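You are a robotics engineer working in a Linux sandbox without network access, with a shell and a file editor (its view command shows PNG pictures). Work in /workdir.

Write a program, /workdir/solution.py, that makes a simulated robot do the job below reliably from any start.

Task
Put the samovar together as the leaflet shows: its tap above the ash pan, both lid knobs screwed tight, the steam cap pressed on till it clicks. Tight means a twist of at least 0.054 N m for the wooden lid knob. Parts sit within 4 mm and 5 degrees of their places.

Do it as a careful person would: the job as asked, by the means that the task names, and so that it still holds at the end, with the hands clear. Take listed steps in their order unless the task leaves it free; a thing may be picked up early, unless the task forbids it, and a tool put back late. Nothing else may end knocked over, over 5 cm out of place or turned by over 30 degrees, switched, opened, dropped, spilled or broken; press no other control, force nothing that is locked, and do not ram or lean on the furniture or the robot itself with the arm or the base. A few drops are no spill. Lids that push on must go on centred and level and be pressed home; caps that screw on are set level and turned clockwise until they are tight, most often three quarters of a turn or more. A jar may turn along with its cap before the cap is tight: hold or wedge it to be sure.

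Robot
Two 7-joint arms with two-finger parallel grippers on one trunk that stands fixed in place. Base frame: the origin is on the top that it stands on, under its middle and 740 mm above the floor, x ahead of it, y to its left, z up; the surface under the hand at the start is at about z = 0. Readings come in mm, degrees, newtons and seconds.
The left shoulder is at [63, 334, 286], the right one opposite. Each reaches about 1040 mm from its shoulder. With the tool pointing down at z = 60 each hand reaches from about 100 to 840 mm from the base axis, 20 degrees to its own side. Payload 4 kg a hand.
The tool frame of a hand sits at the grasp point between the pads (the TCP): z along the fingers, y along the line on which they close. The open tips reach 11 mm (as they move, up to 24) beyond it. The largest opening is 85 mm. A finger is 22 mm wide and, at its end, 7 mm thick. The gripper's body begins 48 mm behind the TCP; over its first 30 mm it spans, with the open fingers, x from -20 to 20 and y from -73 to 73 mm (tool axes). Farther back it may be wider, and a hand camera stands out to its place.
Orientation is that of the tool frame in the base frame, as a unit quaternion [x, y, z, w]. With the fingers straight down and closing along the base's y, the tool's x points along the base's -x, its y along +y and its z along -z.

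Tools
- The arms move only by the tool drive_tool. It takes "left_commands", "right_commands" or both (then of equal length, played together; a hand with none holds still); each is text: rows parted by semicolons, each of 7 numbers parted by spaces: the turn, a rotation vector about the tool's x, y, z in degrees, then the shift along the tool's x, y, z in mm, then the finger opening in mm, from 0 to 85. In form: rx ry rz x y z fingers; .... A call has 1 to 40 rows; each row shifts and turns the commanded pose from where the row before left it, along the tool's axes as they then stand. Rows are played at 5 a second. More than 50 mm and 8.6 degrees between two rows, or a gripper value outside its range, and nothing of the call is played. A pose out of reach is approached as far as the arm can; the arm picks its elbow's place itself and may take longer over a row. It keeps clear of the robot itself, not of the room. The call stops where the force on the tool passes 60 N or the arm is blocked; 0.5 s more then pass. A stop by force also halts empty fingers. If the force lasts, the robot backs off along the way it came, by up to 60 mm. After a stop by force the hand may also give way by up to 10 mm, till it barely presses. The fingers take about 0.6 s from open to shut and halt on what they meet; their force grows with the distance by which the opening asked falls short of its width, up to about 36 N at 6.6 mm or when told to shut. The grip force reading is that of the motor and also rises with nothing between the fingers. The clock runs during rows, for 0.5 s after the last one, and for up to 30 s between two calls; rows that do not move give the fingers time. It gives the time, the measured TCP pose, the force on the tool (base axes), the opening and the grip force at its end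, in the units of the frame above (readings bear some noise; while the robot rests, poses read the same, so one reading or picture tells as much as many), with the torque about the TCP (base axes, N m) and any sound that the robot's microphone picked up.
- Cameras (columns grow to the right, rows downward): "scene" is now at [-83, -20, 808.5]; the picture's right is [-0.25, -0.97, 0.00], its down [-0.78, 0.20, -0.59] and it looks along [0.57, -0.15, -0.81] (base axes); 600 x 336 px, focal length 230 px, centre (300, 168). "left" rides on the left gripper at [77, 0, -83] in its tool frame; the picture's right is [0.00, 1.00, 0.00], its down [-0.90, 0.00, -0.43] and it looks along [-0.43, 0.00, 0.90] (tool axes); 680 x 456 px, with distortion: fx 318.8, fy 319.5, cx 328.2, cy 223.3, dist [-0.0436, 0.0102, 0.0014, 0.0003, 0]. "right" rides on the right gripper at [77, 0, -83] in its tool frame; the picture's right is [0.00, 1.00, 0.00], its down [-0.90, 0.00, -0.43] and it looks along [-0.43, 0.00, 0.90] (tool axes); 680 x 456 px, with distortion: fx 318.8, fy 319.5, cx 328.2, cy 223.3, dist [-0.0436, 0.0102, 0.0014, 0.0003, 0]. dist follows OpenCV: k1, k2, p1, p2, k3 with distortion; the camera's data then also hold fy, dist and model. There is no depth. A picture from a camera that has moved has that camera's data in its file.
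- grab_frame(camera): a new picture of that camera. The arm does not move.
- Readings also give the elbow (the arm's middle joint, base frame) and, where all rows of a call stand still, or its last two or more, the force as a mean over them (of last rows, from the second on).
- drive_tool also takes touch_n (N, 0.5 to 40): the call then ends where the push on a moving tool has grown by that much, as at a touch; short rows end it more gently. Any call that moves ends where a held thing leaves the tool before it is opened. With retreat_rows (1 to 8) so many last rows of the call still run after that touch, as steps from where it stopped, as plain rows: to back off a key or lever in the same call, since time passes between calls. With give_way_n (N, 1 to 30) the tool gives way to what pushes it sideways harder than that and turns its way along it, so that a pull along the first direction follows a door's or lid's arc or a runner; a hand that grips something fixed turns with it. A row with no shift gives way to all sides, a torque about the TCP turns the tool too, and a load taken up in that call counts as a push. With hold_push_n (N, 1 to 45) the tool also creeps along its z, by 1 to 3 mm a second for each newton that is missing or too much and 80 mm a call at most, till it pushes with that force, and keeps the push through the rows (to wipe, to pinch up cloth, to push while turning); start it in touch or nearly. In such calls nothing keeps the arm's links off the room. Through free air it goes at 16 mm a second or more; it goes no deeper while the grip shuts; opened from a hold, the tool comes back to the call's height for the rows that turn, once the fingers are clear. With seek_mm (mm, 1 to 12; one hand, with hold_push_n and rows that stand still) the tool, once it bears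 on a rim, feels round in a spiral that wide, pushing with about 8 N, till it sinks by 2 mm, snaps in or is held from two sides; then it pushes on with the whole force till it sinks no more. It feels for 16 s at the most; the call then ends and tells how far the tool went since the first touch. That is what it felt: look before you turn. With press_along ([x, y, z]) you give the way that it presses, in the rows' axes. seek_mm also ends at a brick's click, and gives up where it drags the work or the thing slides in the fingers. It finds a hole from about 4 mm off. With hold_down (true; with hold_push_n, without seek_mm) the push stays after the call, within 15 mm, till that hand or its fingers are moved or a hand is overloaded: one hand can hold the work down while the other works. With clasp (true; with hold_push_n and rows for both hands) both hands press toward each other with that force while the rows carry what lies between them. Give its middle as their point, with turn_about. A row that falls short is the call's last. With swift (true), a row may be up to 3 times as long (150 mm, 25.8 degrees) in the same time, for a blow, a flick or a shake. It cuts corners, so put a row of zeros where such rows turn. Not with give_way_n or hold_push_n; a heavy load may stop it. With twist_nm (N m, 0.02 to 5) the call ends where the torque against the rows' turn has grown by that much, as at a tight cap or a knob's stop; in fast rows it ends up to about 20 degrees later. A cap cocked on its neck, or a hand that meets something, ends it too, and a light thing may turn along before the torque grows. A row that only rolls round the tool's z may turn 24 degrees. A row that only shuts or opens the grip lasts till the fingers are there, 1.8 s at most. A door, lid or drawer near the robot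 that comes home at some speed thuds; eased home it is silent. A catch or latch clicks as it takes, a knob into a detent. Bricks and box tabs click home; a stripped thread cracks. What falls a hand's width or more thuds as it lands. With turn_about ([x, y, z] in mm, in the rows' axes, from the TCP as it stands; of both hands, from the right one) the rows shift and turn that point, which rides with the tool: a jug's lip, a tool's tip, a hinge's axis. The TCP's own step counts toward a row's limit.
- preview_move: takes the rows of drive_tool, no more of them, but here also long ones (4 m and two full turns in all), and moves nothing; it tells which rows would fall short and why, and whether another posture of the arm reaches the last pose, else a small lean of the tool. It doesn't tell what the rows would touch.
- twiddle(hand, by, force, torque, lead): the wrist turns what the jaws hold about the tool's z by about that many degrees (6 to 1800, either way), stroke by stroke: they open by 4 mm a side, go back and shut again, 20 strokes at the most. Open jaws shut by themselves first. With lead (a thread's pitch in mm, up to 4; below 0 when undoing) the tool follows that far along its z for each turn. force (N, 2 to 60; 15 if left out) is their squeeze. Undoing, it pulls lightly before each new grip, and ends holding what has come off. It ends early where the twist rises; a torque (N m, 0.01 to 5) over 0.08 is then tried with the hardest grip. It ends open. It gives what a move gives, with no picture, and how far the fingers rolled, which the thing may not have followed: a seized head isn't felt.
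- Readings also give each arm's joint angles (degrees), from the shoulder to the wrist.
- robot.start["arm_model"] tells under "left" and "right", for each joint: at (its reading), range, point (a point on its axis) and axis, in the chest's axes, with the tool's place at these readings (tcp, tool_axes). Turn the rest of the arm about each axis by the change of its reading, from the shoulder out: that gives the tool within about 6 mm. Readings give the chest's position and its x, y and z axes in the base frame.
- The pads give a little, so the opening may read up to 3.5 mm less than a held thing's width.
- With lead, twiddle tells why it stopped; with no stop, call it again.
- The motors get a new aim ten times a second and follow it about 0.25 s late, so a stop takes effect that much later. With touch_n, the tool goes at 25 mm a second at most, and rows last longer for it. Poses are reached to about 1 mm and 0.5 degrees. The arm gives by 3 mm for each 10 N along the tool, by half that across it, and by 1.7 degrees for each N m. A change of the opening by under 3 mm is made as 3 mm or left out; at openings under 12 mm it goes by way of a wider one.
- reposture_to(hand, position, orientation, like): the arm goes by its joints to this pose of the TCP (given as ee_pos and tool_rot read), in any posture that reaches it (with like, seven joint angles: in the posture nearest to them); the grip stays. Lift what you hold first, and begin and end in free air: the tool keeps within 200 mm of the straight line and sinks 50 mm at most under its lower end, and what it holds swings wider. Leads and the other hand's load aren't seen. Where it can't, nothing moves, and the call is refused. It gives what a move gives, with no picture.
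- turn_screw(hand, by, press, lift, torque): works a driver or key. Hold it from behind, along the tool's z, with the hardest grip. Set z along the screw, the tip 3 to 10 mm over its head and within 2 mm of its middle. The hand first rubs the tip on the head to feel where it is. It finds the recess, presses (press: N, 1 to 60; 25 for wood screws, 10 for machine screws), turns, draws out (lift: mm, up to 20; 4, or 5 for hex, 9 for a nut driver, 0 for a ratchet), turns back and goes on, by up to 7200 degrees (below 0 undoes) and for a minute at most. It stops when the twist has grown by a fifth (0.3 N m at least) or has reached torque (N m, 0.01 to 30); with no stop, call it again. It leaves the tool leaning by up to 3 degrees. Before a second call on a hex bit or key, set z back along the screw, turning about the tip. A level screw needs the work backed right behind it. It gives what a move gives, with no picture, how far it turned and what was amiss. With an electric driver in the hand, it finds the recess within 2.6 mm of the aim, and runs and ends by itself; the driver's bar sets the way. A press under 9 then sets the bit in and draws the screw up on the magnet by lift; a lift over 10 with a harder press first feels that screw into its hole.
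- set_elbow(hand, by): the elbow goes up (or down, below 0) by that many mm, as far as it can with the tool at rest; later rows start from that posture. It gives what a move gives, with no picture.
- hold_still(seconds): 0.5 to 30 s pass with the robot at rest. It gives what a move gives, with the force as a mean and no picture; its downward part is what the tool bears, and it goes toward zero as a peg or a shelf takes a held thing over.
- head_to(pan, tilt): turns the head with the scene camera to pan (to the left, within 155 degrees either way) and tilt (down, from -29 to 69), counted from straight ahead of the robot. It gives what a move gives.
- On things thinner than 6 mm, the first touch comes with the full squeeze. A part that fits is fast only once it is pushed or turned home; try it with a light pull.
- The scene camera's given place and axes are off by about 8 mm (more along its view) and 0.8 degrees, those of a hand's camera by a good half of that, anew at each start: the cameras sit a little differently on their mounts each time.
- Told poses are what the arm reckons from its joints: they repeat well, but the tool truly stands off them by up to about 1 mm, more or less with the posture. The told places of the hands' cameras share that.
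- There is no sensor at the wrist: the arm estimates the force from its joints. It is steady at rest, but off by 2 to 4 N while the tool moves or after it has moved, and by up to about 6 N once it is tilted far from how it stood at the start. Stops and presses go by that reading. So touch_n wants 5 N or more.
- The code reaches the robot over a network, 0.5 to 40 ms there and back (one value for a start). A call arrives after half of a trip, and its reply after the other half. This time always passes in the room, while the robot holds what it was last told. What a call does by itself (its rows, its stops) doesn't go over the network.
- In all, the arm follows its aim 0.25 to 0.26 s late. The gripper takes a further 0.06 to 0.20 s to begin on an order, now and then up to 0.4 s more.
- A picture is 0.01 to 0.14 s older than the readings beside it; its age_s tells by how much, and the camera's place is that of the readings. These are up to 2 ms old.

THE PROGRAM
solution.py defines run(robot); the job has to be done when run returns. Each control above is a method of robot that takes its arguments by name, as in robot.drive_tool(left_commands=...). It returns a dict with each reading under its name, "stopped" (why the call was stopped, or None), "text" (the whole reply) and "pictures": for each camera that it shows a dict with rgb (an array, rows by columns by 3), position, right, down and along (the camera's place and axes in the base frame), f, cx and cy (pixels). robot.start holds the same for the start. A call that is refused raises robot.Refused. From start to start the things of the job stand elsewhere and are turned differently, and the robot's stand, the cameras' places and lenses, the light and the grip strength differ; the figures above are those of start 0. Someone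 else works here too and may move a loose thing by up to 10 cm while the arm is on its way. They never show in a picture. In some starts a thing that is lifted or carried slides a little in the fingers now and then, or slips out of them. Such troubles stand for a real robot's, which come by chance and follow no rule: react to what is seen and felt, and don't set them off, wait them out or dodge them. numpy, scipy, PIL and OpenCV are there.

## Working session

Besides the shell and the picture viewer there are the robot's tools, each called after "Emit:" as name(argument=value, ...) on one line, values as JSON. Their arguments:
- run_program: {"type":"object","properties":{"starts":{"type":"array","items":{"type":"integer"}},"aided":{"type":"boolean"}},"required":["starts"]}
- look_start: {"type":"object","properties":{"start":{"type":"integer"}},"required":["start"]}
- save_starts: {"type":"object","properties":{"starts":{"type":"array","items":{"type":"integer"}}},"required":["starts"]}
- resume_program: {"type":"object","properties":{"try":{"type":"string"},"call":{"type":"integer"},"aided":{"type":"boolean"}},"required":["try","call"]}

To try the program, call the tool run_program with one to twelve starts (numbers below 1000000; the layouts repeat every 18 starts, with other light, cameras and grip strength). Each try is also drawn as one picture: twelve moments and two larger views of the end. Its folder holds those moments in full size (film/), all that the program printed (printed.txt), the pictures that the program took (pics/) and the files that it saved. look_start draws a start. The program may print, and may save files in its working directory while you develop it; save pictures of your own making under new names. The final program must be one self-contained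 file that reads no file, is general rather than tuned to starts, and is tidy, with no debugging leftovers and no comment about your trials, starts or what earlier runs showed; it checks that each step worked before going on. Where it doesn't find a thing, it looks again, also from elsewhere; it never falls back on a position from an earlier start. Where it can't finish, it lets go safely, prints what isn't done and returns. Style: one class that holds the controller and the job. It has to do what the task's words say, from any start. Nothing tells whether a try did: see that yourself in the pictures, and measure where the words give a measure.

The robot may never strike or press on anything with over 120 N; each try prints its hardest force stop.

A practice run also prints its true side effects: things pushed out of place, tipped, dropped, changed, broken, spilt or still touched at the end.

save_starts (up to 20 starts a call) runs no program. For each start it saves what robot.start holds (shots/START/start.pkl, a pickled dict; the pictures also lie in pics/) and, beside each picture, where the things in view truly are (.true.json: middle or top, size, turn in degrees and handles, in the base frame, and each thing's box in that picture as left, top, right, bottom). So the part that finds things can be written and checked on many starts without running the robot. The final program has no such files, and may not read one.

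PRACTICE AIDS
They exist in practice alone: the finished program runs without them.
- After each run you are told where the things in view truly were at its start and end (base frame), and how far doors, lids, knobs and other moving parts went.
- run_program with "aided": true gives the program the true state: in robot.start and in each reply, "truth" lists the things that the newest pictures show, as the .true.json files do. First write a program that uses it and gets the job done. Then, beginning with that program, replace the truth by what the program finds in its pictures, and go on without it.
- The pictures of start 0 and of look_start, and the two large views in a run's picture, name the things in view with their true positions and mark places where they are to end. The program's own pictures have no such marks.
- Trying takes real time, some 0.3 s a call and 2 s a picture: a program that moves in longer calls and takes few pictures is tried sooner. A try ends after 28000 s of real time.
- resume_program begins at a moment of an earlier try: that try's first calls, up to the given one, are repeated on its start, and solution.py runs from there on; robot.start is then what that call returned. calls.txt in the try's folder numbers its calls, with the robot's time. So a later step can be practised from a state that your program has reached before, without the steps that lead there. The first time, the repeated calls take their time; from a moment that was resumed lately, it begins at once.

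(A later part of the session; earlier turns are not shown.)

```bash
cd /workdir && cat src/b_models.py; cat ln.sh lg.py v1.py v2.py
```

```text
# ---------------------------------------------------------------- the kit
# Each part stands on z = 0 of its own frame; in the finished samovar all frames are turned alike,
# with the tap and the ash pan's front towards -y and the teapot's spout towards -x.

BOARD = 8.0


def foot_shapes():
    ball = [(0, 0), (5, 0), (9, 5), (9, 10), (6, 14), (0, 14)]
    return [block((-61, 61), (-61, 61), (14, 20)), block((-42, 42), (-42, 42), (44, 48)),
            block((-30.5, 30.5), (30, 42), (20, 44), crease=0),
            lathe([(30, 48), (41, 48), (41, 80), (41.8, 81), (41.8, 82.3), (40.5, 83.6), (38.7, 83.6), (37.4, 82.3),
                   (37.4, 62), (30, 62)]),
            *[block((side * 30.5, side * 42), (-42, 42), (20, 44)) for side in (-1, 1)],
            *[lathe(ball, (x, y, 0), crease=0) for x in (-51, 51) for y in (-51, 51)]]


def pan_shapes():
    handle = [(0, 0), (4, 0), (4, 6.5), (7.9, 10.4), (7.9, 18.3), (4, 21.4), (0, 21.4)]
    return [block((-29.2, 29.2), (-22.7, 46), (0, 22), crease=0.1), block((-34.6, 34.6), (-25.4, -22.7), (0, 25.4)),
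            lathe(handle, (0, -25.4, 13), (0, -1, 0), crease=0)]


def grate_shapes():
    slot = [(12.1, -1.9), (30, -1.9), (30, 1.9), (12.1, 1.9)]
    return [lathe([(0, 0), (36.3, 0), (36.3, 4.6), (3.8, 4.6), (3.8, 11), (7, 14), (7, 25.7), (6, 26.7), (0, 26.7)]),
            *[marking(slot, upright((0, 0, 4.6), yaw)) for yaw in range(0, 360, 36)]]


def boiler_shapes():
    shapes = [lathe([(43, 0), (46, 0), (46, 16), (54, 25), (61.5, 40), (64.4, 60), (65, 80), (64, 100), (60.5, 125),
                     (57.5, 125), (61, 100), (62, 70), (58, 42), (46.5, 17), (24.5, 17), (24.5, 29.5), (22, 29.5),
                     (22, 12), (43, 12)]),
              lathe([(0, 24.5), (9.8, 24.5), (9.8, 50), (6.8, 50), (6.8, 28), (0, 28)], (0, -95, 0)),
              *rod((0, -57, 38.4, 4.9), (0, -86, 38.4, 4.9)),
              *rod((0, -104, 36.7, 4), (0, -113.5, 34.8, 4), (0, -116.5, 29.5, 4), (0, -116.5, 12, 3.1))]
    for side in (-1, 1):
        grip = [(0, -15), (5, -15), (6, -9), (6, 9), (5, 15), (0, 15)]
        shapes.append(lathe(grip, (side * 88.7, 0, 105.3), (0, 1, 0), crease=0))
        for y in (-20.4, 20.4):
            shapes += rod((side * 60, y, 99, 2.1), (side * 84, y, 105.3, 2.1), (side * 88.7, 0.8 * y, 105.3, 2.1))
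    return shapes


def plug_shapes():
    key = [(4.8, 28), (13.9, 38), (10, 47.7), (0, 54), (-10, 47.7), (-13.9, 38), (-4.8, 28)]
    return [lathe([(0, 0), (5.9, 0), (5.9, 21.3), (8.4, 21.3), (8.4, 24), (4.1, 24), (4.1, 28), (0, 28)]),
            prism(key, -2.6, 2.6, frame(turn=(90, 0, 0)))]


def lid_shapes():
    return [lathe([(54, 0), (56.5, 0), (56.5, 6), (61.3, 6), (61.3, 9.1), (57, 12.5), (24.8, 12.5), (24.8, 18.6),
                   (21.7, 18.6), (21.7, 9), (54, 9)]),
            lathe([(0, 12), (4.7, 12), (4.7, 19), (0, 19)], (0, 44, 0)),
            *[lathe([(0, 12), (2.6, 12), (2.6, 21), (0, 21)], (x, 0, 0)) for x in (-47, 47)]]


def teapot_shapes():
    return [lathe([(0, 0), (32, 0), (32, 7), (38, 15), (42.5, 25), (44.3, 35), (43.5, 45), (40.2, 51), (36.2, 56),
                   (28, 62.5), (26.5, 65.6), (24.3, 65.6), (24.3, 62), (39, 45), (39, 22), (27, 5), (0, 5)],
                  crease=0.15),
            *rod((36, 0, 52, 4), (61, 0, 54.4, 4), (69, 0, 47.2, 4), (68.7, 0, 32.5, 4), (62.8, 0, 25.3, 4),
                 (40, 0, 21.2, 4)),
            *rod((-41, 0, 26, 7.5), (-56.5, 0, 29.9, 6), (-60.4, 0, 40, 5.2), (-63.5, 0, 51.2, 4.4),
                 (-72.8, 0, 60.2, 3.8))]


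def turned(*profile, crease=0.3):
    return lambda: [lathe(profile, crease=crease)]


SHAPES = {
    'foot': foot_shapes, 'ash pan': pan_shapes, 'grate': grate_shapes, 'boiler': boiler_shapes, 'tap plug': plug_shapes,
    'lid': lid_shapes, 'teapot': teapot_shapes,
    'flue pipe': turned((18.4, 0), (20.9, 0), (20.9, 13), (26, 13), (26, 17), (20.9, 17), (20.9, 149.8),
                        (18.4, 149.8)),
    'steam cap': turned((0, 0), (7.9, 0), (7.9, 13.2), (3.3, 17.3), (0, 17.3), crease=0),
    'knob': turned((0, 0), (7.2, 0), (10.4, 10), (10.4, 21.5), (6.8, 25.6), (0, 25.6), crease=0),
    'crown': turned((22, 0), (24.6, 0), (24.6, 14.4), (38.3, 31), (38.3, 40.7), (35.7, 40.7), (35.7, 33.7),
                    (27, 33.7), (18.5, 14), (22, 14)),
    'strainer': turned((0, 0), (18.5, 0), (21, 3.7), (22.8, 31.7), (26.9, 31.7), (26.9, 40.6), (20.8, 40.6),
                       (18, 3), (0, 3)),
    'teapot lid': turned((0, 0), (18.5, 0), (18.5, 6.3), (26, 6.3), (26, 7.6), (18.8, 12.4), (4.5, 16.5), (4.5, 18.5),
                         (6.7, 21), (6.7, 26.8), (3.8, 29.5), (0, 29.5), crease=0),
}

# How a part comes to rest when it falls over: its spin about its axis and the tilt of that axis,
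# with the place along the axis at which it can then be pinched and its width there.
Rest = namedtuple('Rest', 'spin tilt pinch width')
STANDS = Rest(0, 0, 0, 0)
FALLEN = {'tap plug': [Rest(0, 78, 42, 5.2), Rest(90, 100, 19.5, 16.8)], 'flue pipe': [Rest(0, 92, 110, 41.8)],
          'steam cap': [Rest(0, tilt, 9.5, 15.8) for tilt in (90, 141)],
          'knob': [Rest(0, tilt, 16, 20.8) for tilt in (90, 57, 124)],
          'strainer': [Rest(0, 78, 36.2, 53.8), Rest(0, 180, 15, 44.5)]}


def finger_reach(opening):
    """How far the finger tips stand beyond the TCP."""
    return 24 - 57.2 + np.sqrt(57.2 ** 2 - (opening / 2 - 6) ** 2)


def finger_tips(opening):
    """The outer corners of the fingers' ends, in the tool frame."""
    return list(product((-11, 11), (-opening / 2 - 7, opening / 2 + 7), [finger_reach(opening)]))


def hand_shapes(opening):
    """The gripper with its camera, in the tool frame."""
    side_on = frame(turn=np.ones(3) * 120 / np.sqrt(3))
    tip, pad = finger_reach(opening), opening / 2
    knuckle = (62 + 0.07 * opening, -68 - 0.28 * opening)

    def link(a, b, half_width):
        a, b = np.array(a), np.array(b)
        along = 7 * unit(b - a)
        across = along[::-1] * [-1, 1]
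        corners = [a - along - across, b + along - across, b + along + across, a - along + across]
        return prism(corners, -half_width, half_width, side_on)

    shapes = [prism([(-43, -80), (43, -80), (22, -48), (-22, -48)], -20, 20, side_on),
              lathe([(0, -160), (43, -160), (43, -90), (25, -80), (0, -80)]),
              block((-56, -35), (-22, 22), (-128, -80)), block((40, 84), (-15, 15), (-128, -104)),
              prism([(-45, -30), (45, -30), (45, -3), (-45, -3)], -18, 18,
                    frame((77, 0, -83), (0, -25.5, 0)) @ side_on)]
    for side in (-1, 1):
        shapes += [block((-11, 11), (side * pad, side * (pad + 7)), (tip - 38, tip)),
                   block((-8.5, 8.5), (side * (pad + 7), side * (pad + 13.5)), (tip - 45, tip - 6)),
                   link((side * (pad + 9), tip - 46), (side * (pad + 26), tip - 52), 13.5),
                   link((side * 13, -84), (side * (pad + 9), tip - 47), 19),
                   link((side * (pad + 26), tip - 52), (side * knuckle[0], knuckle[1]), 13.5)]
    return shapes


@lru_cache(maxsize=None)
def body_of(kind):
    return solid(SHAPES[kind]())


@lru_cache(maxsize=None)
def marks_of(kind):
    """What tells a round part's yaw: all of it but its turned main shape; None if it has no such marks."""
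    return solid(SHAPES[kind]()[1:]) if kind in ('grate', 'boiler', 'lid', 'teapot') else None


@lru_cache(maxsize=None)
def resting(kind, rest):
    """The pose in which a part stands, or lies tipped towards +x, on z = 0 at the origin."""
    if rest == STANDS:
        return np.eye(4)
    pose = turned_by(frame(turn=(0, rest.tilt, 0)), rest.spin)
    points = carry(pose, body_of(kind).rows[:, :3])
    low, high = points.min(0), points.max(0)
    return moved(pose, -np.r_[(low + high)[:2] / 2, low[2]])


def rests_of(kind):
    return [STANDS, *FALLEN.get(kind, [])]


def rest_at(kind, pose):
    """The way of resting that a pose is nearest to."""
    return max(rests_of(kind), key=lambda rest: resting(kind, rest)[2, :3] @ pose[2, :3])


def floor_under(kind, pose):
    """The level of the table or board on which a part rests, or over which it is."""
    return min(carry(pose, body_of(kind).rows[:, :3])[:, 2].min(), BOARD)


@lru_cache(maxsize=6)
def hand_body(opening):
    return solid(hand_shapes(opening))
#!/bin/bash
# ln.sh RUN [regex]
grep -E "${2:-.}" runs/$1/lines.txt | sed 's/stopped in row/row/; s/(right hand).*//; s/(left hand).*//; s/  */ /g; s/\[ /[/g; s/ \]/]/g; s/-0\. /0 /g; s/\. / /g; s/\.\]/]/g' | cut -c1-${3:-170}
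"""lg.py RUN FROM TO : compact call log"""
import re,sys,numpy as np
np.set_printoptions(precision=1,suppress=True,linewidth=200)
txt=open(f'runs/{sys.argv[1]}/log.txt').read(); hand='right'
for m in re.finditer(r'^(\d+) (\w+) (\{.*?) -> (.*?)(?=^\d+ \w+ \{|\Z)',txt,re.S|re.M):
    n=int(m[1]); h=re.search(r"'(left|right)",m[3]); hand=h[1] if h else hand
    if not int(sys.argv[2])<=n<=int(sys.argv[3]) or m[2]=='grab_frame': continue
    g=lambda k:(re.search(hand+'_'+k+r': (.*)',m[4]) or [0,''])[1]
    rest=' '.join(l for l in m[4].split('\n') if l and not re.match(r'(left_|right_|time_s|chest|head)',l))
    a=re.search(r"position': (\[.*?\])",m[3]); a=np.array(eval(a[1])) if a else m[3][20:66] if m[2]=='drive_tool' else ''
    print(n,m[2][:5],a,(re.search(r'time_s: (\S+)',m[4]) or [0,''])[1],g('ee_pos'),'F',g('ft_force'),'T',g('wrist_torque'),'w',g('width'),rest[:200])
"""v1.py RUN part n n n ... : zoomed overlays of the logged poses"""
from off import *
import sys
run,name=sys.argv[1:3]; ns=[int(a) for a in sys.argv[3:]]; V=load_run(run,ns); ims=[]
for n in ns:
    v=V[n]; s=v.s; P=dict(s['poses'])
    if s['held']: P[s['held']]=s['tool']@s['inhand']
    names=[k for k in P if P[k] is not None and (k==name or np.linalg.norm((P[k]-P[name])[:2,3])<100)]
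    items=[(body_of(kind_of(k)),P[k]) for k in names]
    a=overlay(v,items,names.index(name),340,30); b=overlay(v,[items[names.index(name)]],0,340,30)
    px=project(v,carry(P[name],body_of(kind_of(name)).rows[:,:3])); 
    import copy
    ims.append(a)
    idx,w=shown_edges(v,*items[names.index(name)],[x for k,x in zip(names,items) if k!=name]); Q=project(v,carry(P[name],body_of(kind_of(name)).rows[idx,:3]))
    if len(Q):
        lo=Q.min(0)-30; hi=Q.max(0)+30; k=340/(hi-lo).max()
        ims.append(cv2.warpAffine(v.rgb[...,::-1].copy(),np.array([[-k,0,hi[0]*k],[0,-k,hi[1]*k]]),tuple(((hi-lo)*k).astype(int).tolist()),flags=cv2.INTER_CUBIC))
show(ims)
"""v2.py RUN n n n ... : the plain pictures, upright"""
from off import *
import sys
V=load_run(sys.argv[1],[int(a) for a in sys.argv[2:]]); ims=[]
for n,v in V.items():
    im=cv2.resize(v.rgb[::-1,::-1,::-1].copy(),None,fx=.68,fy=.68,interpolation=cv2.INTER_AREA); cv2.putText(im,str(n),(2,12),0,.45,(0,0,255)); ims.append(im)
show(ims)
```

```bash
cd /workdir && python lg.py 024_start150 354 362 | cut -c1-260; python v2.py 024_start150 350 353 356 360
```

```text
354 repos [ 594.4 -147.9  242.3] 790.8 [594.2, -148.3, 242.3] F [-0.1, 0.2, -1.4] T [-0.29, -0.16, 0.12] w 29.2 
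355 drive 0.000 0.000 0.000 0.000 0.000 0.000 27.600'} 791.5 [594.1, -148.2, 242.5] F [-0.1, 0.3, -1.2] T [-0.3, -0.17, 0.12] w 29.2 right joints allow a turn about the tool's z of: [180.0, -210.0]
357 drive -0.015 -0.000 -0.085 0.979 -0.092 4.905 27.600 792.9 [594.6, -147.1, 226.7] F [-1.2, 0.3, -0.8] T [-0.13, -0.27, 0.1] w 29.2 right joints allow a turn about the tool's z of: [180.0, -210.0]
358 drive -0.000 0.000 -0.000 0.840 0.000 4.765 27.600;- 798.2 [593.7, -147.7, 115.4] F [0.0, 0.7, -0.3] T [-0.37, -0.22, 0.0] w 29.2 right joints allow a turn about the tool's z of: [190.0, -220.0]
359 drive 0.000 0.000 0.000 0.000 0.000 0.000 0.000'} 799.3 [593.7, -147.7, 115.4] F [0.2, 0.6, -0.3] T [-0.24, -0.19, -0.06] w 8.8 right joints allow a turn about the tool's z of: [190.0, -220.0]
361 drive 0.000 0.000 0.000 0.000 0.000 0.000 27.600'} 800.4 [593.7, -147.7, 115.4] F [0.0, 0.7, -0.4] T [-0.34, -0.19, 0.0] w 27.2 right joints allow a turn about the tool's z of: [190.0, -220.0]
362 drive 0.000 0.000 -0.000 0.000 -0.000 -7.500 27.600; 802.1 [599.2, -147.7, 145.0] F [-0.5, 0.1, -1.3] T [-0.17, -0.32, -0.15] w 27.2 right joints allow a turn about the tool's z of: [180.0, -220.0]
```

View /workdir/pics/a.png

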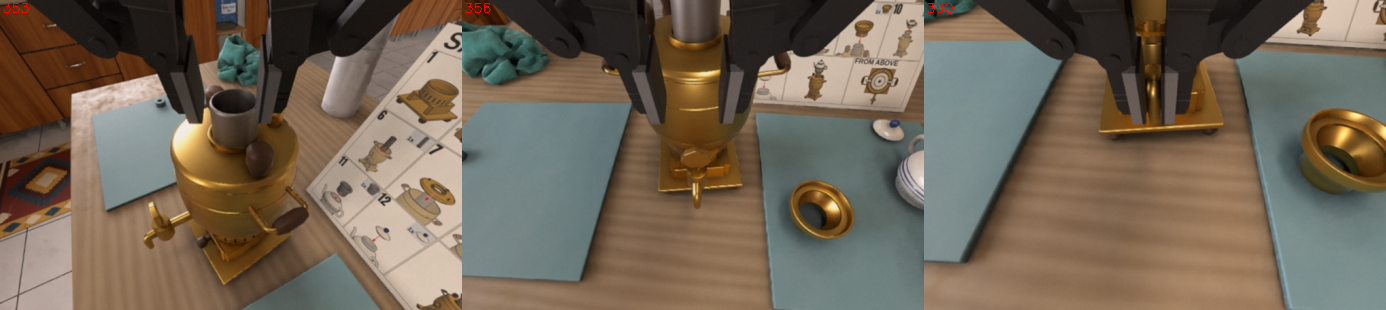

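```bash
cd /workdir && ./ln.sh 024_start152 . 200 | sed -n '/PLAN boiler/,$p' | head -30; python lg.py 024_start152 95 125 | cut -c1-230
```

```text
97 PLAN boiler t169 right gc 0.0 turn 0 spin 0 cost 9.1
100 take boiler 0.56/662 [0 0.4 -0.2] y-1.0 t0.0 err [0 -0.1 -0.2] -1.1 t0
104 grip w4.0 F 29.9 0.49 [0.4 0.1 -0.9] err [0.6 -1.1 0] -1.0 t0
109 load boiler 0.56/0.49/449 w4.0 [0.1 0.1 -0] [0.2 -0.2 0.1] err [-0.1 -1.2 0.2] -0.7 t0 lag [0.6 -0.2 -0]
111 load boiler 0.48/0.49/433 w4.0 [0.1 0 0.1] [0.2 -0.2 0.1] err [0.1 -0.1 1.6] -0.6 t1 lag [0 -0.6 0.6]
111 bring foot 0.67/574 [-0.4 -0.1 -0.2] y0.2 t0.0 err [-0.6 -0.7 -0.2] 0.7 t0
112 lag [0 -0.6 -0.1]
113 load boiler 0.47/0.49/447 w4.0 [0.1 0.1 -0.2] [0.2 -0.1 0.2] err [0.7 -0.3 1.4] -0.7 t1 lag [0 -0.6 -0.1]
116 load boiler 0.50/0.49/443 w4.0 [0.1 0 -0.4] [0.2 0 0.1] err [0.4 -0.2 0.4] -0.7 t0 stop lag [0.3 -0.2 -0.1]
116 in boiler pecks 1 [-0.3 -0.4 0.1] F [0.7, -0.5, -3.8]
120 confirm boiler 0.15/598 [0.4 0 0] y27.2 t0.2 cerr [-26.1 10.7 -1.1] t10/0
127 review boiler 0.23/1075 [29.7 -6.1 -0.4] y5.1 t0.2 cerr [8.1 -5 -1.6] t10/0
127 review foot 0.47/345 [8.8 5.2 -0] y-8.2 t0.0 err [0.2 -0.5 -0] -0.6 t0
127 review boiler 0.14/1011 [0.2 3.1 0] y-36.8 t0.0 cerr [-17.1 -13.5 -1.2] t10/0
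127 REVIEW t207 boiler -0.3/14
135 inspect boiler 0.23/1848 [-2.1 -1.1 -0.2] y18.6 t0.8 cerr [-4.5 4.4 4.3] t10/1
135 SETBACK boiler it is not on its seat
143 inspect boiler 0.30/1205 [1.1 0.1 -0.3] y0.6 t0.5 cerr [-0.2 1.5 -1.6] t10/0
153 search 4 t248 missing ['boiler'] []
162 search 8 t264 missing ['boiler'] []
171 search 12 t280 missing ['boiler'] []
180 search 16 t298 missing ['boiler'] []
189 search 16 t319 missing ['boiler'] []
198 search 16 t339 missing ['boiler'] []
210 search 16 t369 missing ['boiler'] []
219 search 16 t390 missing ['boiler'] []
231 search 16 t418 missing ['boiler'] []
244 search 16 t446 missing ['boiler'] []
253 search 16 t466 missing ['boiler'] []
255 end t478 wall {'drive_tool': 1009, 'reposture_to': 524, 'grab_frame': 160} cpu 115 MB 415
95 drive -0.000 -0.000 -0.000 -0.000 0.000 -7.500 22.00 167.6 [500.6, -192.1, 124.6] F [0.3, 1.5, 1.5] T [-0.29, 0.1, -0.16] w 22.4 right joints allow a turn about the tool's z of: [240.0, -220.0]
96 drive -0.000 -0.000 -0.000 -0.004 0.003 -9.643 22.00 168.7 [501.0, -192.0, 143.8] F [0.8, 0.4, 1.6] T [-0.19, 0.2, -0.08] w 22.4 right joints allow a turn about the tool's z of: [240.0, -220.0]
98 repos [ 467.1 -394.9  178. ] 171.7 [467.0, -395.2, 177.7] F [0.8, 1.7, -0.1] T [-0.22, 0.27, -0.03] w 22.4 
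99 drive 0.000 0.000 0.000 0.000 0.000 0.000 31.000'} 172.6 [467.0, -395.1, 177.7] F [0.9, 2.0, -0.2] T [-0.25, 0.29, -0.03] w 31.7 right joints allow a turn about the tool's z of: [210.0, -270.0]
101 drive 0.000 0.046 0.325 0.260 0.614 5.028 31.000;0.0 174.3 [467.8, -395.2, 162.6] F [0.6, 0.3, 1.1] T [-0.06, 0.13, 0.03] w 31.7 right joints allow a turn about the tool's z of: [210.0, -270.0]
102 drive 0.000 0.000 0.000 -0.000 0.630 4.483 31.000;0. 176.6 [467.9, -395.2, 126.2] F [-0.1, 0.0, 1.0] T [-0.01, 0.11, 0.15] w 31.7 right joints allow a turn about the tool's z of: [210.0, -270.0]
103 drive 0.000 0.000 0.000 0.000 0.000 0.000 0.000'} 177.7 [467.9, -395.2, 126.2] F [0.0, -0.2, 1.6] T [0.07, 0.15, 0.08] w 4.0 right joints allow a turn about the tool's z of: [210.0, -270.0]
105 drive -0.000 0.000 0.000 0.000 -1.018 -7.245 0.000;- 180.2 [468.4, -395.1, 177.3] F [0.8, -0.5, -5.4] T [0.25, -0.05, -0.04] w 4.0 right joints allow a turn about the tool's z of: [210.0, -270.0]
106 repos [ 468.  -397.   297.5] 182.3 [468.2, -397.0, 297.6] F [2.6, -0.9, -5.6] T [0.25, 0.18, -0.07] w 4.0 
107 repos [ 445.9 -268.8  229.5] 183.9 [445.2, -268.2, 228.8] F [0.0, 0.2, -4.2] T [0.21, -0.22, 0.08] w 4.0 
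108 drive 0.000 0.000 0.000 0.000 0.000 0.000 0.000'} 184.6 [445.6, -268.3, 229.3] F [1.1, 0.0, -3.4] T [0.2, -0.08, 0.09] w 4.0 right joints allow a turn about the tool's z of: [150.0, -290.0]
110 drive -0.000 0.000 0.000 0.007 -18.976 2.796 0.000;- 187.1 [535.7, -143.9, 229.0] F [0.5, -0.2, -5.4] T [0.22, -0.08, -0.01] w 4.0 right joints allow a turn about the tool's z of: [170.0, -280.0]
112 drive -0.000 -0.005 -0.037 -0.084 0.708 4.323 0.000; 189.3 [535.1, -144.1, 207.8] F [0.1, -0.6, -4.7] T [0.32, -0.16, 0.18] w 4.0 right joints allow a turn about the tool's z of: [170.0, -280.0]
114 drive 0.000 0.000 -0.000 0.357 0.792 2.409 0.000;0.0 190.4 [535.2, -144.5, 205.1] F [0.2, 0.4, -4.8] T [0.22, -0.11, 0.18] w 4.0 right joints allow a turn about the tool's z of: [170.0, -280.0]
115 drive -0.000 0.000 -0.000 0.003 0.213 1.446 0.000;-0 193.6 [535.0, -144.6, 190.6] F [0.7, -0.5, -3.8] T [0.07, 0.0, 0.05] w 4.0 right joints allow a turn about the tool's z of: [170.0, -280.0] stopped in row 13 (right hand): t
117 drive 0.000 0.000 0.000 0.000 0.000 0.000 25.000'} 194.9 [534.8, -144.2, 191.3] F [1.3, 1.0, 2.3] T [0.07, 0.27, 0.05] w 25.3 right joints allow a turn about the tool's z of: [170.0, -280.0]
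118 drive 0.000 0.000 0.000 -0.000 0.000 -7.500 25.000;0 196.4 [532.3, -148.3, 220.5] F [0.3, -1.0, 0.8] T [0.12, 0.09, 0.06] w 24.8 right joints allow a turn about the tool's z of: [170.0, -280.0]
119 drive 0.000 0.000 0.000 -0.025 -1.541 -10.461 25.000 197.7 [532.2, -148.3, 252.7] F [-0.3, 0.5, 1.9] T [-0.12, -0.06, -0.23] w 24.8 right joints allow a turn about the tool's z of: [170.0, -280.0]
121 repos [ 545.2 -238.   292.8] 200.4 [545.0, -238.1, 293.3] F [1.7, 0.6, 0.8] T [-0.18, 0.32, 0.03] w 24.8 
122 drive 0.000 0.000 0.000 0.000 0.000 0.000 25.000'} 201.2 [545.0, -237.9, 293.0] F [1.7, 0.5, 0.7] T [-0.16, 0.33, 0.02] w 24.8 right joints allow a turn about the tool's z of: [140.0, -270.0]
124 drive 0.000 0.000 -8.104 0.000 0.000 0.000 25.000;0. 203.5 [545.4, -238.2, 293.0] F [1.7, 0.7, 2.1] T [-0.1, 0.14, 0.0] w 24.8 right joints allow a turn about the tool's z of: [200.0, -210.0]
125 repos [ 527.7 -135.1  292.8] 205.8 [527.6, -134.4, 293.0] F [-0.7, -0.6, 3.5] T [0.26, -0.17, 0.01] w 24.8 
```

```bash
cd /workdir && ./ln.sh 024_start167 . 200 | sed -n '/PLAN boiler/,$p' | head -50
```

```text
118 PLAN boiler t266 left gc 0.0 turn 0 spin 0 cost 9.1
121 take boiler 0.64/641 [-0.3 0.4 0.1] y-0.7 t0.0 err [0 -0.1 0.1] -1.0 t0
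125 grip w4.0 F 31.4 0.65 [1 -0.3 -0.7] err [-0.5 -0.7 0.1] 0.3 t0
130 load boiler 0.61/0.65/405 w4.0 [0 0 -0.1] [0.2 -0.1 0.2] err [0.5 -0.8 1.1] 0.3 t0 lag [-0.8 0.3 0.1]
132 load boiler 0.55/0.65/405 w4.0 [-0.1 0 -0.5] [0.1 -0.1 0.2] err [0.5 -1.5 0.8] 0.3 t0 lag [-1.1 -0.1 0.4]
132 bring foot 0.66/559 [-0.4 -0.1 0] y-0.3 t0.0 err [-0.1 -0.2 0] -0.1 t0
133 lag [-0.5 -0.1 -0.4]
134 load boiler 0.57/0.65/405 w4.0 [0 0 -0.3] [0.2 -0.1 0.2] err [0.4 -0.5 1.7] -0.1 t0 lag [-0.5 -0.1 -0.4]
137 load boiler 0.59/0.65/405 w4.0 [0 -0.1 -0.2] [0.2 0.1 0.2] err [0.1 -0.2 0.2] -0.2 t0 stop lag [-0.7 -0.6 -0.2]
137 in boiler pecks 1 [0.2 0.4 -0.1] F [-0.8, -0.1, -4.1]
141 confirm boiler 0.27/638 [1.1 1.9 -0] y15.1 t0.4 err [-7.4 2.9 0.3] 3.9 t0
148 review boiler 0.62/1011 [9 -1.5 -0.1] y10.9 t0.1 err [0.5 -0.5 0.2] -0.3 t0
148 review foot 0.63/253 [0.8 0.9 -0.1] y6.9 t0.0 err [-0.2 0.2 -0.1] -1.2 t0
148 review boiler 0.61/1021 [-0.9 -1.1 -0.1] y4.4 t0.0 err [0.4 -0.7 0.2] 0.2 t0
148 REVIEW t304 boiler 4.4/3
156 inspect boiler 0.66/1864 [0.2 0.2 -0.2] y-0.6 t0.1 err [0.6 -0.5 0.1] -0.4 t0
164 review boiler 0.62/987 [-0.3 0.1 -0.2] y0.6 t0.1 err [0.2 -0.5 0.1] 0.1 t0
164 review foot 0.71/248 [-0.2 -0.2 -0] y0.2 t0.0 err [-0.7 0.1 -0] -1.0 t0
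164 review boiler 0.63/983 [0.1 0.1 -0.1] y0.1 t0.0 err [0.2 -0.6 0.2] -0.1 t0
164 REVIEW t327 boiler 3.9/3
164 TURN boiler 3.9
164 PLAN boiler t327 left gc 2.5 turn 0 spin 0 cost 11.3
167 take boiler 0.54/211 [1.3 0 0.1] y-0.3 t0.0 err [1.4 -0.6 0.4] -0.4 t0
171 grip w8.8 F 34.0 0.55 [2.2 0.2 -0.9] err [1.1 -0.7 0.4] 0.9 t0
175 turned True
182 review boiler 0.13/991 [-28.4 -6.8 -0.4] y-30.4 t0.3 cerr [-113 -60.1 70.5] t61/0
182 review foot 0.13/248 [-2 4.1 -0] y0.3 t0.0 err [19.3 -3.7 -0] 30.3 t0
182 SETBACK alignment the samovar has been moved
192 search 4 t369 missing ['boiler'] []
201 search 8 t383 missing ['boiler'] []
214 search 12 t408 missing ['boiler'] []
223 search 16 t424 missing ['boiler'] []
232 search 16 t440 missing ['boiler'] []
241 search 16 t458 missing ['boiler'] []
253 search 16 t482 missing ['boiler'] []
262 search 16 t499 missing ['boiler'] []
274 search 16 t524 missing ['boiler'] []
287 search 16 t548 missing ['boiler'] []
296 search 16 t565 missing ['boiler'] []
305 search 4 t582 missing ['boiler'] []
314 search 8 t596 missing ['boiler'] []
326 search 12 t619 missing ['boiler'] []
335 search 16 t636 missing ['boiler'] []
344 search 16 t653 missing ['boiler'] []
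353 search 16 t670 missing ['boiler'] []
365 search 16 t697 missing ['boiler'] []
374 search 16 t714 missing ['boiler'] []
386 search 16 t739 missing ['boiler'] []
399 search 16 t763 missing ['boiler'] []
408 search 16 t780 missing ['boiler'] []
```

```bash
cd /workdir && python lg.py 024_start167 133 141 | cut -c1-200; python lg.py 024_start167 168 178 | cut -c1-200; grep -n -i 'heard' runs/024_start167/log.txt runs/024_start152/log.txt | cut -c1-200; python v2.py 024_start167 137 141 145 167 171 179
```

```text
133 drive .000 0.007 0.052 0.084 0.707 4.323 0.000;0.000 286.5 [435.7, 95.0, 208.0] F [-0.4, 0.0, -4.0] T [0.16, -0.38, 0.04] w 4.0 left joints allow a turn about the tool's z of: [190.0, -280.0]
135 drive 0.000 0.000 0.000 0.072 0.845 2.404 0.000;0.00 287.6 [435.0, 94.9, 205.5] F [-0.2, -0.2, -4.2] T [0.2, -0.32, 0.03] w 4.0 left joints allow a turn about the tool's z of: [190.0, -280.0]
136 drive 0.000 -0.000 -0.000 0.012 0.208 1.447 0.000;-0 290.8 [435.9, 95.5, 190.3] F [-0.8, -0.1, -4.1] T [0.15, -0.36, 0.04] w 4.0 left joints allow a turn about the tool's z of: [190.0, -280.0] sto
138 drive .000 0.000 0.000 0.000 0.000 0.000 25.000'} 292.1 [436.2, 95.4, 190.5] F [0.2, 0.4, 0.4] T [0.04, 0.11, 0.07] w 24.8 left joints allow a turn about the tool's z of: [190.0, -280.0]
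139 drive 0.000 -0.000 0.000 0.000 0.000 -7.500 25.000;- 293.6 [431.6, 94.5, 220.2] F [0.8, -0.9, 0.7] T [0.25, 0.13, -0.11] w 24.8 left joints allow a turn about the tool's z of: [190.0, -280.0]
140 drive 0.000 -0.000 0.000 -0.086 -1.514 -10.524 25.00 294.9 [431.4, 94.6, 251.9] F [1.1, -0.2, -0.9] T [0.15, 0.05, -0.12] w 24.8 left joints allow a turn about the tool's z of: [190.0, -280.0]
168 drive .016 0.000 0.090 1.243 0.033 4.840 27.600;0.01 333.5 [500.0, 33.8, 227.3] F [-1.4, -0.5, 0.9] T [0.09, -0.22, 0.05] w 27.9 left joints allow a turn about the tool's z of: [210.0, -190.0]
169 drive 0.000 0.000 -0.000 0.840 -0.000 4.765 27.600;- 338.8 [498.3, 34.1, 115.6] F [-0.9, 0.5, 0.0] T [-0.03, -0.23, 0.04] w 27.9 left joints allow a turn about the tool's z of: [220.0, -200.0]
170 drive .000 0.000 0.000 0.000 0.000 0.000 0.000'} 339.9 [497.3, 34.4, 115.2] F [-2.6, 1.8, 0.9] T [-0.11, -0.07, 0.05] w 8.8 left joints allow a turn about the tool's z of: [220.0, -200.0]
172 drive .210 -0.000 1.193 -0.027 2.595 0.005 0.000;0.2 341.5 [494.0, 27.5, 115.1] F [-3.5, 2.0, -2.0] T [0.17, -0.05, 0.01] w 8.8 left joints allow a turn about the tool's z of: [220.0, -200.0]
173 drive .000 0.000 0.000 0.000 0.000 0.000 21.600'} 342.4 [495.5, 26.7, 115.8] F [-0.5, -0.9, 1.0] T [0.26, -0.15, 0.05] w 21.2 left joints allow a turn about the tool's z of: [220.0, -200.0]
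174 drive 0.000 0.000 0.000 -0.000 0.000 -7.500 21.600;- 343.9 [499.9, 24.8, 145.3] F [-0.9, -0.4, -0.3] T [0.13, -0.24, 0.07] w 21.2 left joints allow a turn about the tool's z of: [210.0, -200.0]
175 drive .000 0.000 0.000 -2.605 0.000 -14.772 21.600;0 344.8 [499.9, 24.7, 159.9] F [-0.1, -0.5, 0.2] T [0.16, -0.07, -0.11] w 21.2 left joints allow a turn about the tool's z of: [210.0, -200.0]
176 repos [395.1  20.  292.8] 347.8 [395.1, 19.9, 292.3] F [0.0, -0.5, 0.0] T [0.19, -0.05, 0.04] w 21.2 
177 drive .000 0.000 0.000 0.000 0.000 0.000 21.600'} 348.5 [395.1, 19.9, 292.6] F [0.0, -0.4, -0.2] T [0.2, -0.04, 0.03] w 21.2 left joints allow a turn about the tool's z of: [180.0, -260.0]
```

View /workdir/pics/a.png

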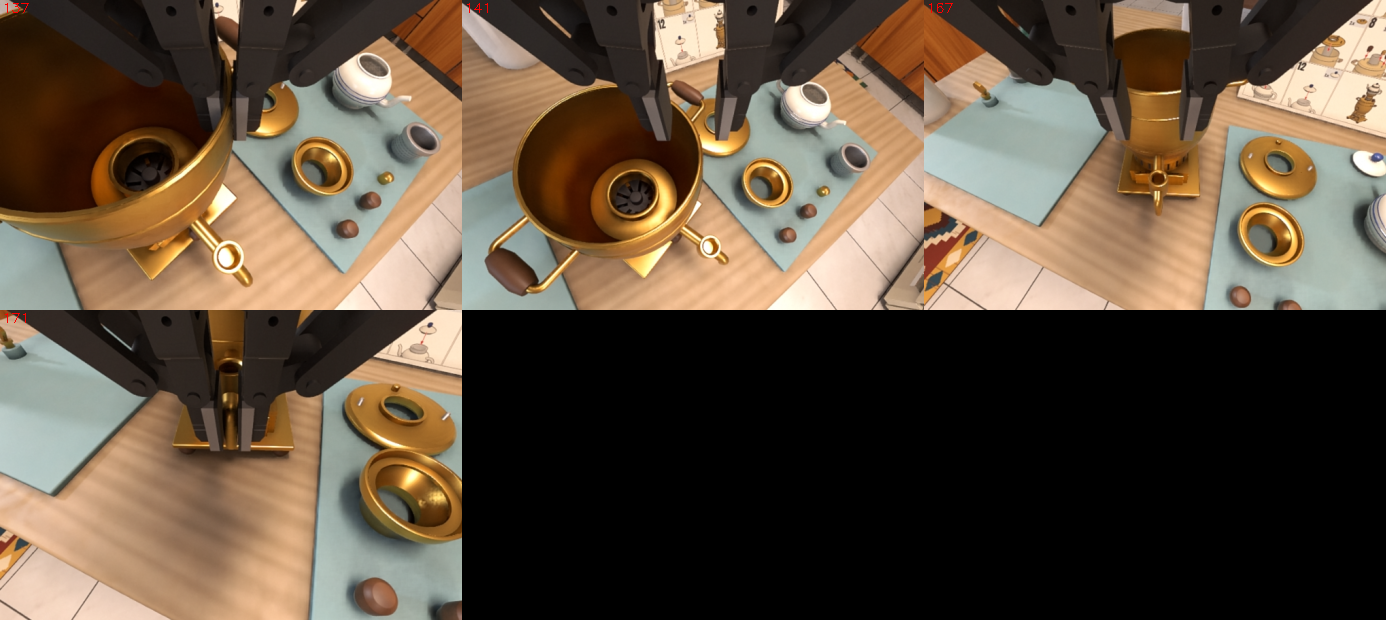

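```bash
cd /workdir && ls runs/024_start167/film runs/024_start167 | head -60; head -5 runs/024_start167/calls.txt; python v2.py 024_start167 178 182 2>&1 | tail -1; cat mv.py yw.py | head -40
```

```text
runs/024_start167:
calls.txt
film
film.png
lines.txt
log.txt
pics
printed.txt
shots.pkl
solution.py
state066.pkl
state094.pkl
state118.pkl
state156.pkl
state296.pkl

runs/024_start167/film:
00_0s.png
01_28s.png
02_52s.png
03_72s.png
04_160s.png
05_233s.png
06_292s.png
07_363s.png
08_455s.png
09_536s.png
10_664s.png
11_789s.png
1 1.9 s drive_tool
2 4.1 s drive_tool
3 6.2 s drive_tool
4 9.9 s reposture_to
5 10.6 s drive_tool
"""jumps of things that were not held: python mv.py RUNPREFIX"""
import sys,glob,pickle,numpy as np
for run in sorted(glob.glob('runs/%s*'%sys.argv[1])):
    shots=pickle.load(open(run+'/shots.pkl','rb')); last={}; out=[]; touched={}
    for s in shots:
        if s['held']: touched[s['held'].split()[-1]]=s['n']
        for t in s['truth']:
            k=t['name']
            if 'knob' in k or 'shirt' in k: continue
            if k in last:
                n,u=last[k]; d=np.subtract(t['centre'],u['centre']); dy=(t['yaw']-u['yaw']+180)%360-180
                if (np.linalg.norm(d)>4 or abs(dy)>8) and touched.get(k.split()[-1],-9)<n: out.append('%d-%d %s %s y%.0f'%(n,s['n'],k,d.round().astype(int).tolist(),dy))
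            last[k]=(s['n'],t)
    print(run[5:],' | '.join(out[:7]))
"""yaw history: python yw.py RUNPREFIX"""
import sys,glob,pickle,re,numpy as np
N={'samovar foot':'F','samovar boiler':'B','boiler lid':'L','tap plug':'P'}
for run in sorted(glob.glob('runs/%s*'%sys.argv[1])):
    shots=pickle.load(open(run+'/shots.pkl','rb')); lines=open(run+'/lines.txt').read().split('\n')
    marks={int(l.split()[0]):l.split()[1][:1]+':'+l.split()[2][:5] for l in lines if re.match(r'\d+ (confirm|bring) (boiler|lid|steam|left|right|crown|tap|teapot lid|flue)',l)}
    last={}; out=[]; prev=None
    for s in shots:
        for t in s['truth']:
            if t['name'] in N: last[N[t['name']]]=t
        if s['n'] in marks and 'F' in last:
            f=last['F']; w=lambda k:'%.1f'%((last[k]['yaw']-f['yaw']+180)%360-180) if k in last and np.linalg.norm(np.subtract(last[k]['centre'],f['centre'])[:2])<110 and last[k]['centre'][2]>100 else '-'
            cur='F%.1f B%s L%s P%s'%(f['yaw'],w('B'),w('L'),w('P'))
            if cur!=prev: out.append('%d %s %s'%(s['n'],marks[s['n']],cur))
            prev=cur
    print(run[5:]); print('   '+' | '.join(out))
```

View /workdir/pics/a.png

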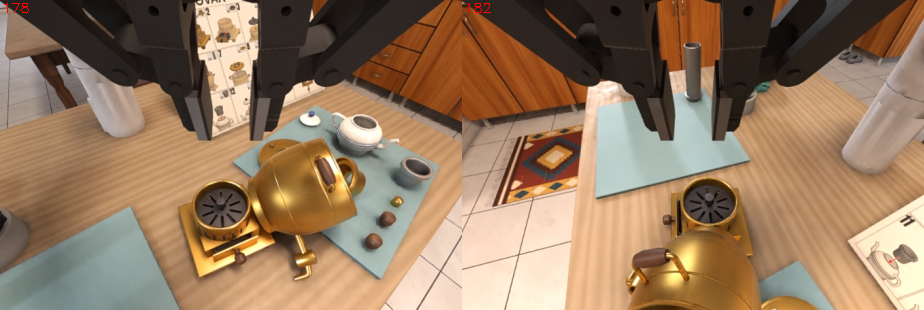

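```bash
cd /workdir && ls runs/024_start152/film; python - <<'EOF'
import cv2,numpy as np,glob
fs=['runs/024_start167/film/06_292s.png','runs/024_start167/film/07_363s.png']+sorted(glob.glob('runs/024_start152/film/*'))[5:7]
ims=[cv2.imread(f) for f in fs]; print([i.shape for i in ims],fs)
cv2.imwrite('pics/a.png',np.vstack([np.hstack(ims[:2]),np.hstack(ims[2:])]))
EOF
```

```text
00_0s.png
01_19s.png
02_43s.png
03_62s.png
04_109s.png
05_144s.png
06_172s.png
07_219s.png
08_261s.png
09_309s.png
10_403s.png
11_478s.png
[(400, 640, 3), (400, 640, 3), (400, 640, 3), (400, 640, 3)] ['runs/024_start167/film/06_292s.png', 'runs/024_start167/film/07_363s.png', 'runs/024_start152/film/05_144s.png', 'runs/024_start152/film/06_172s.png']
```

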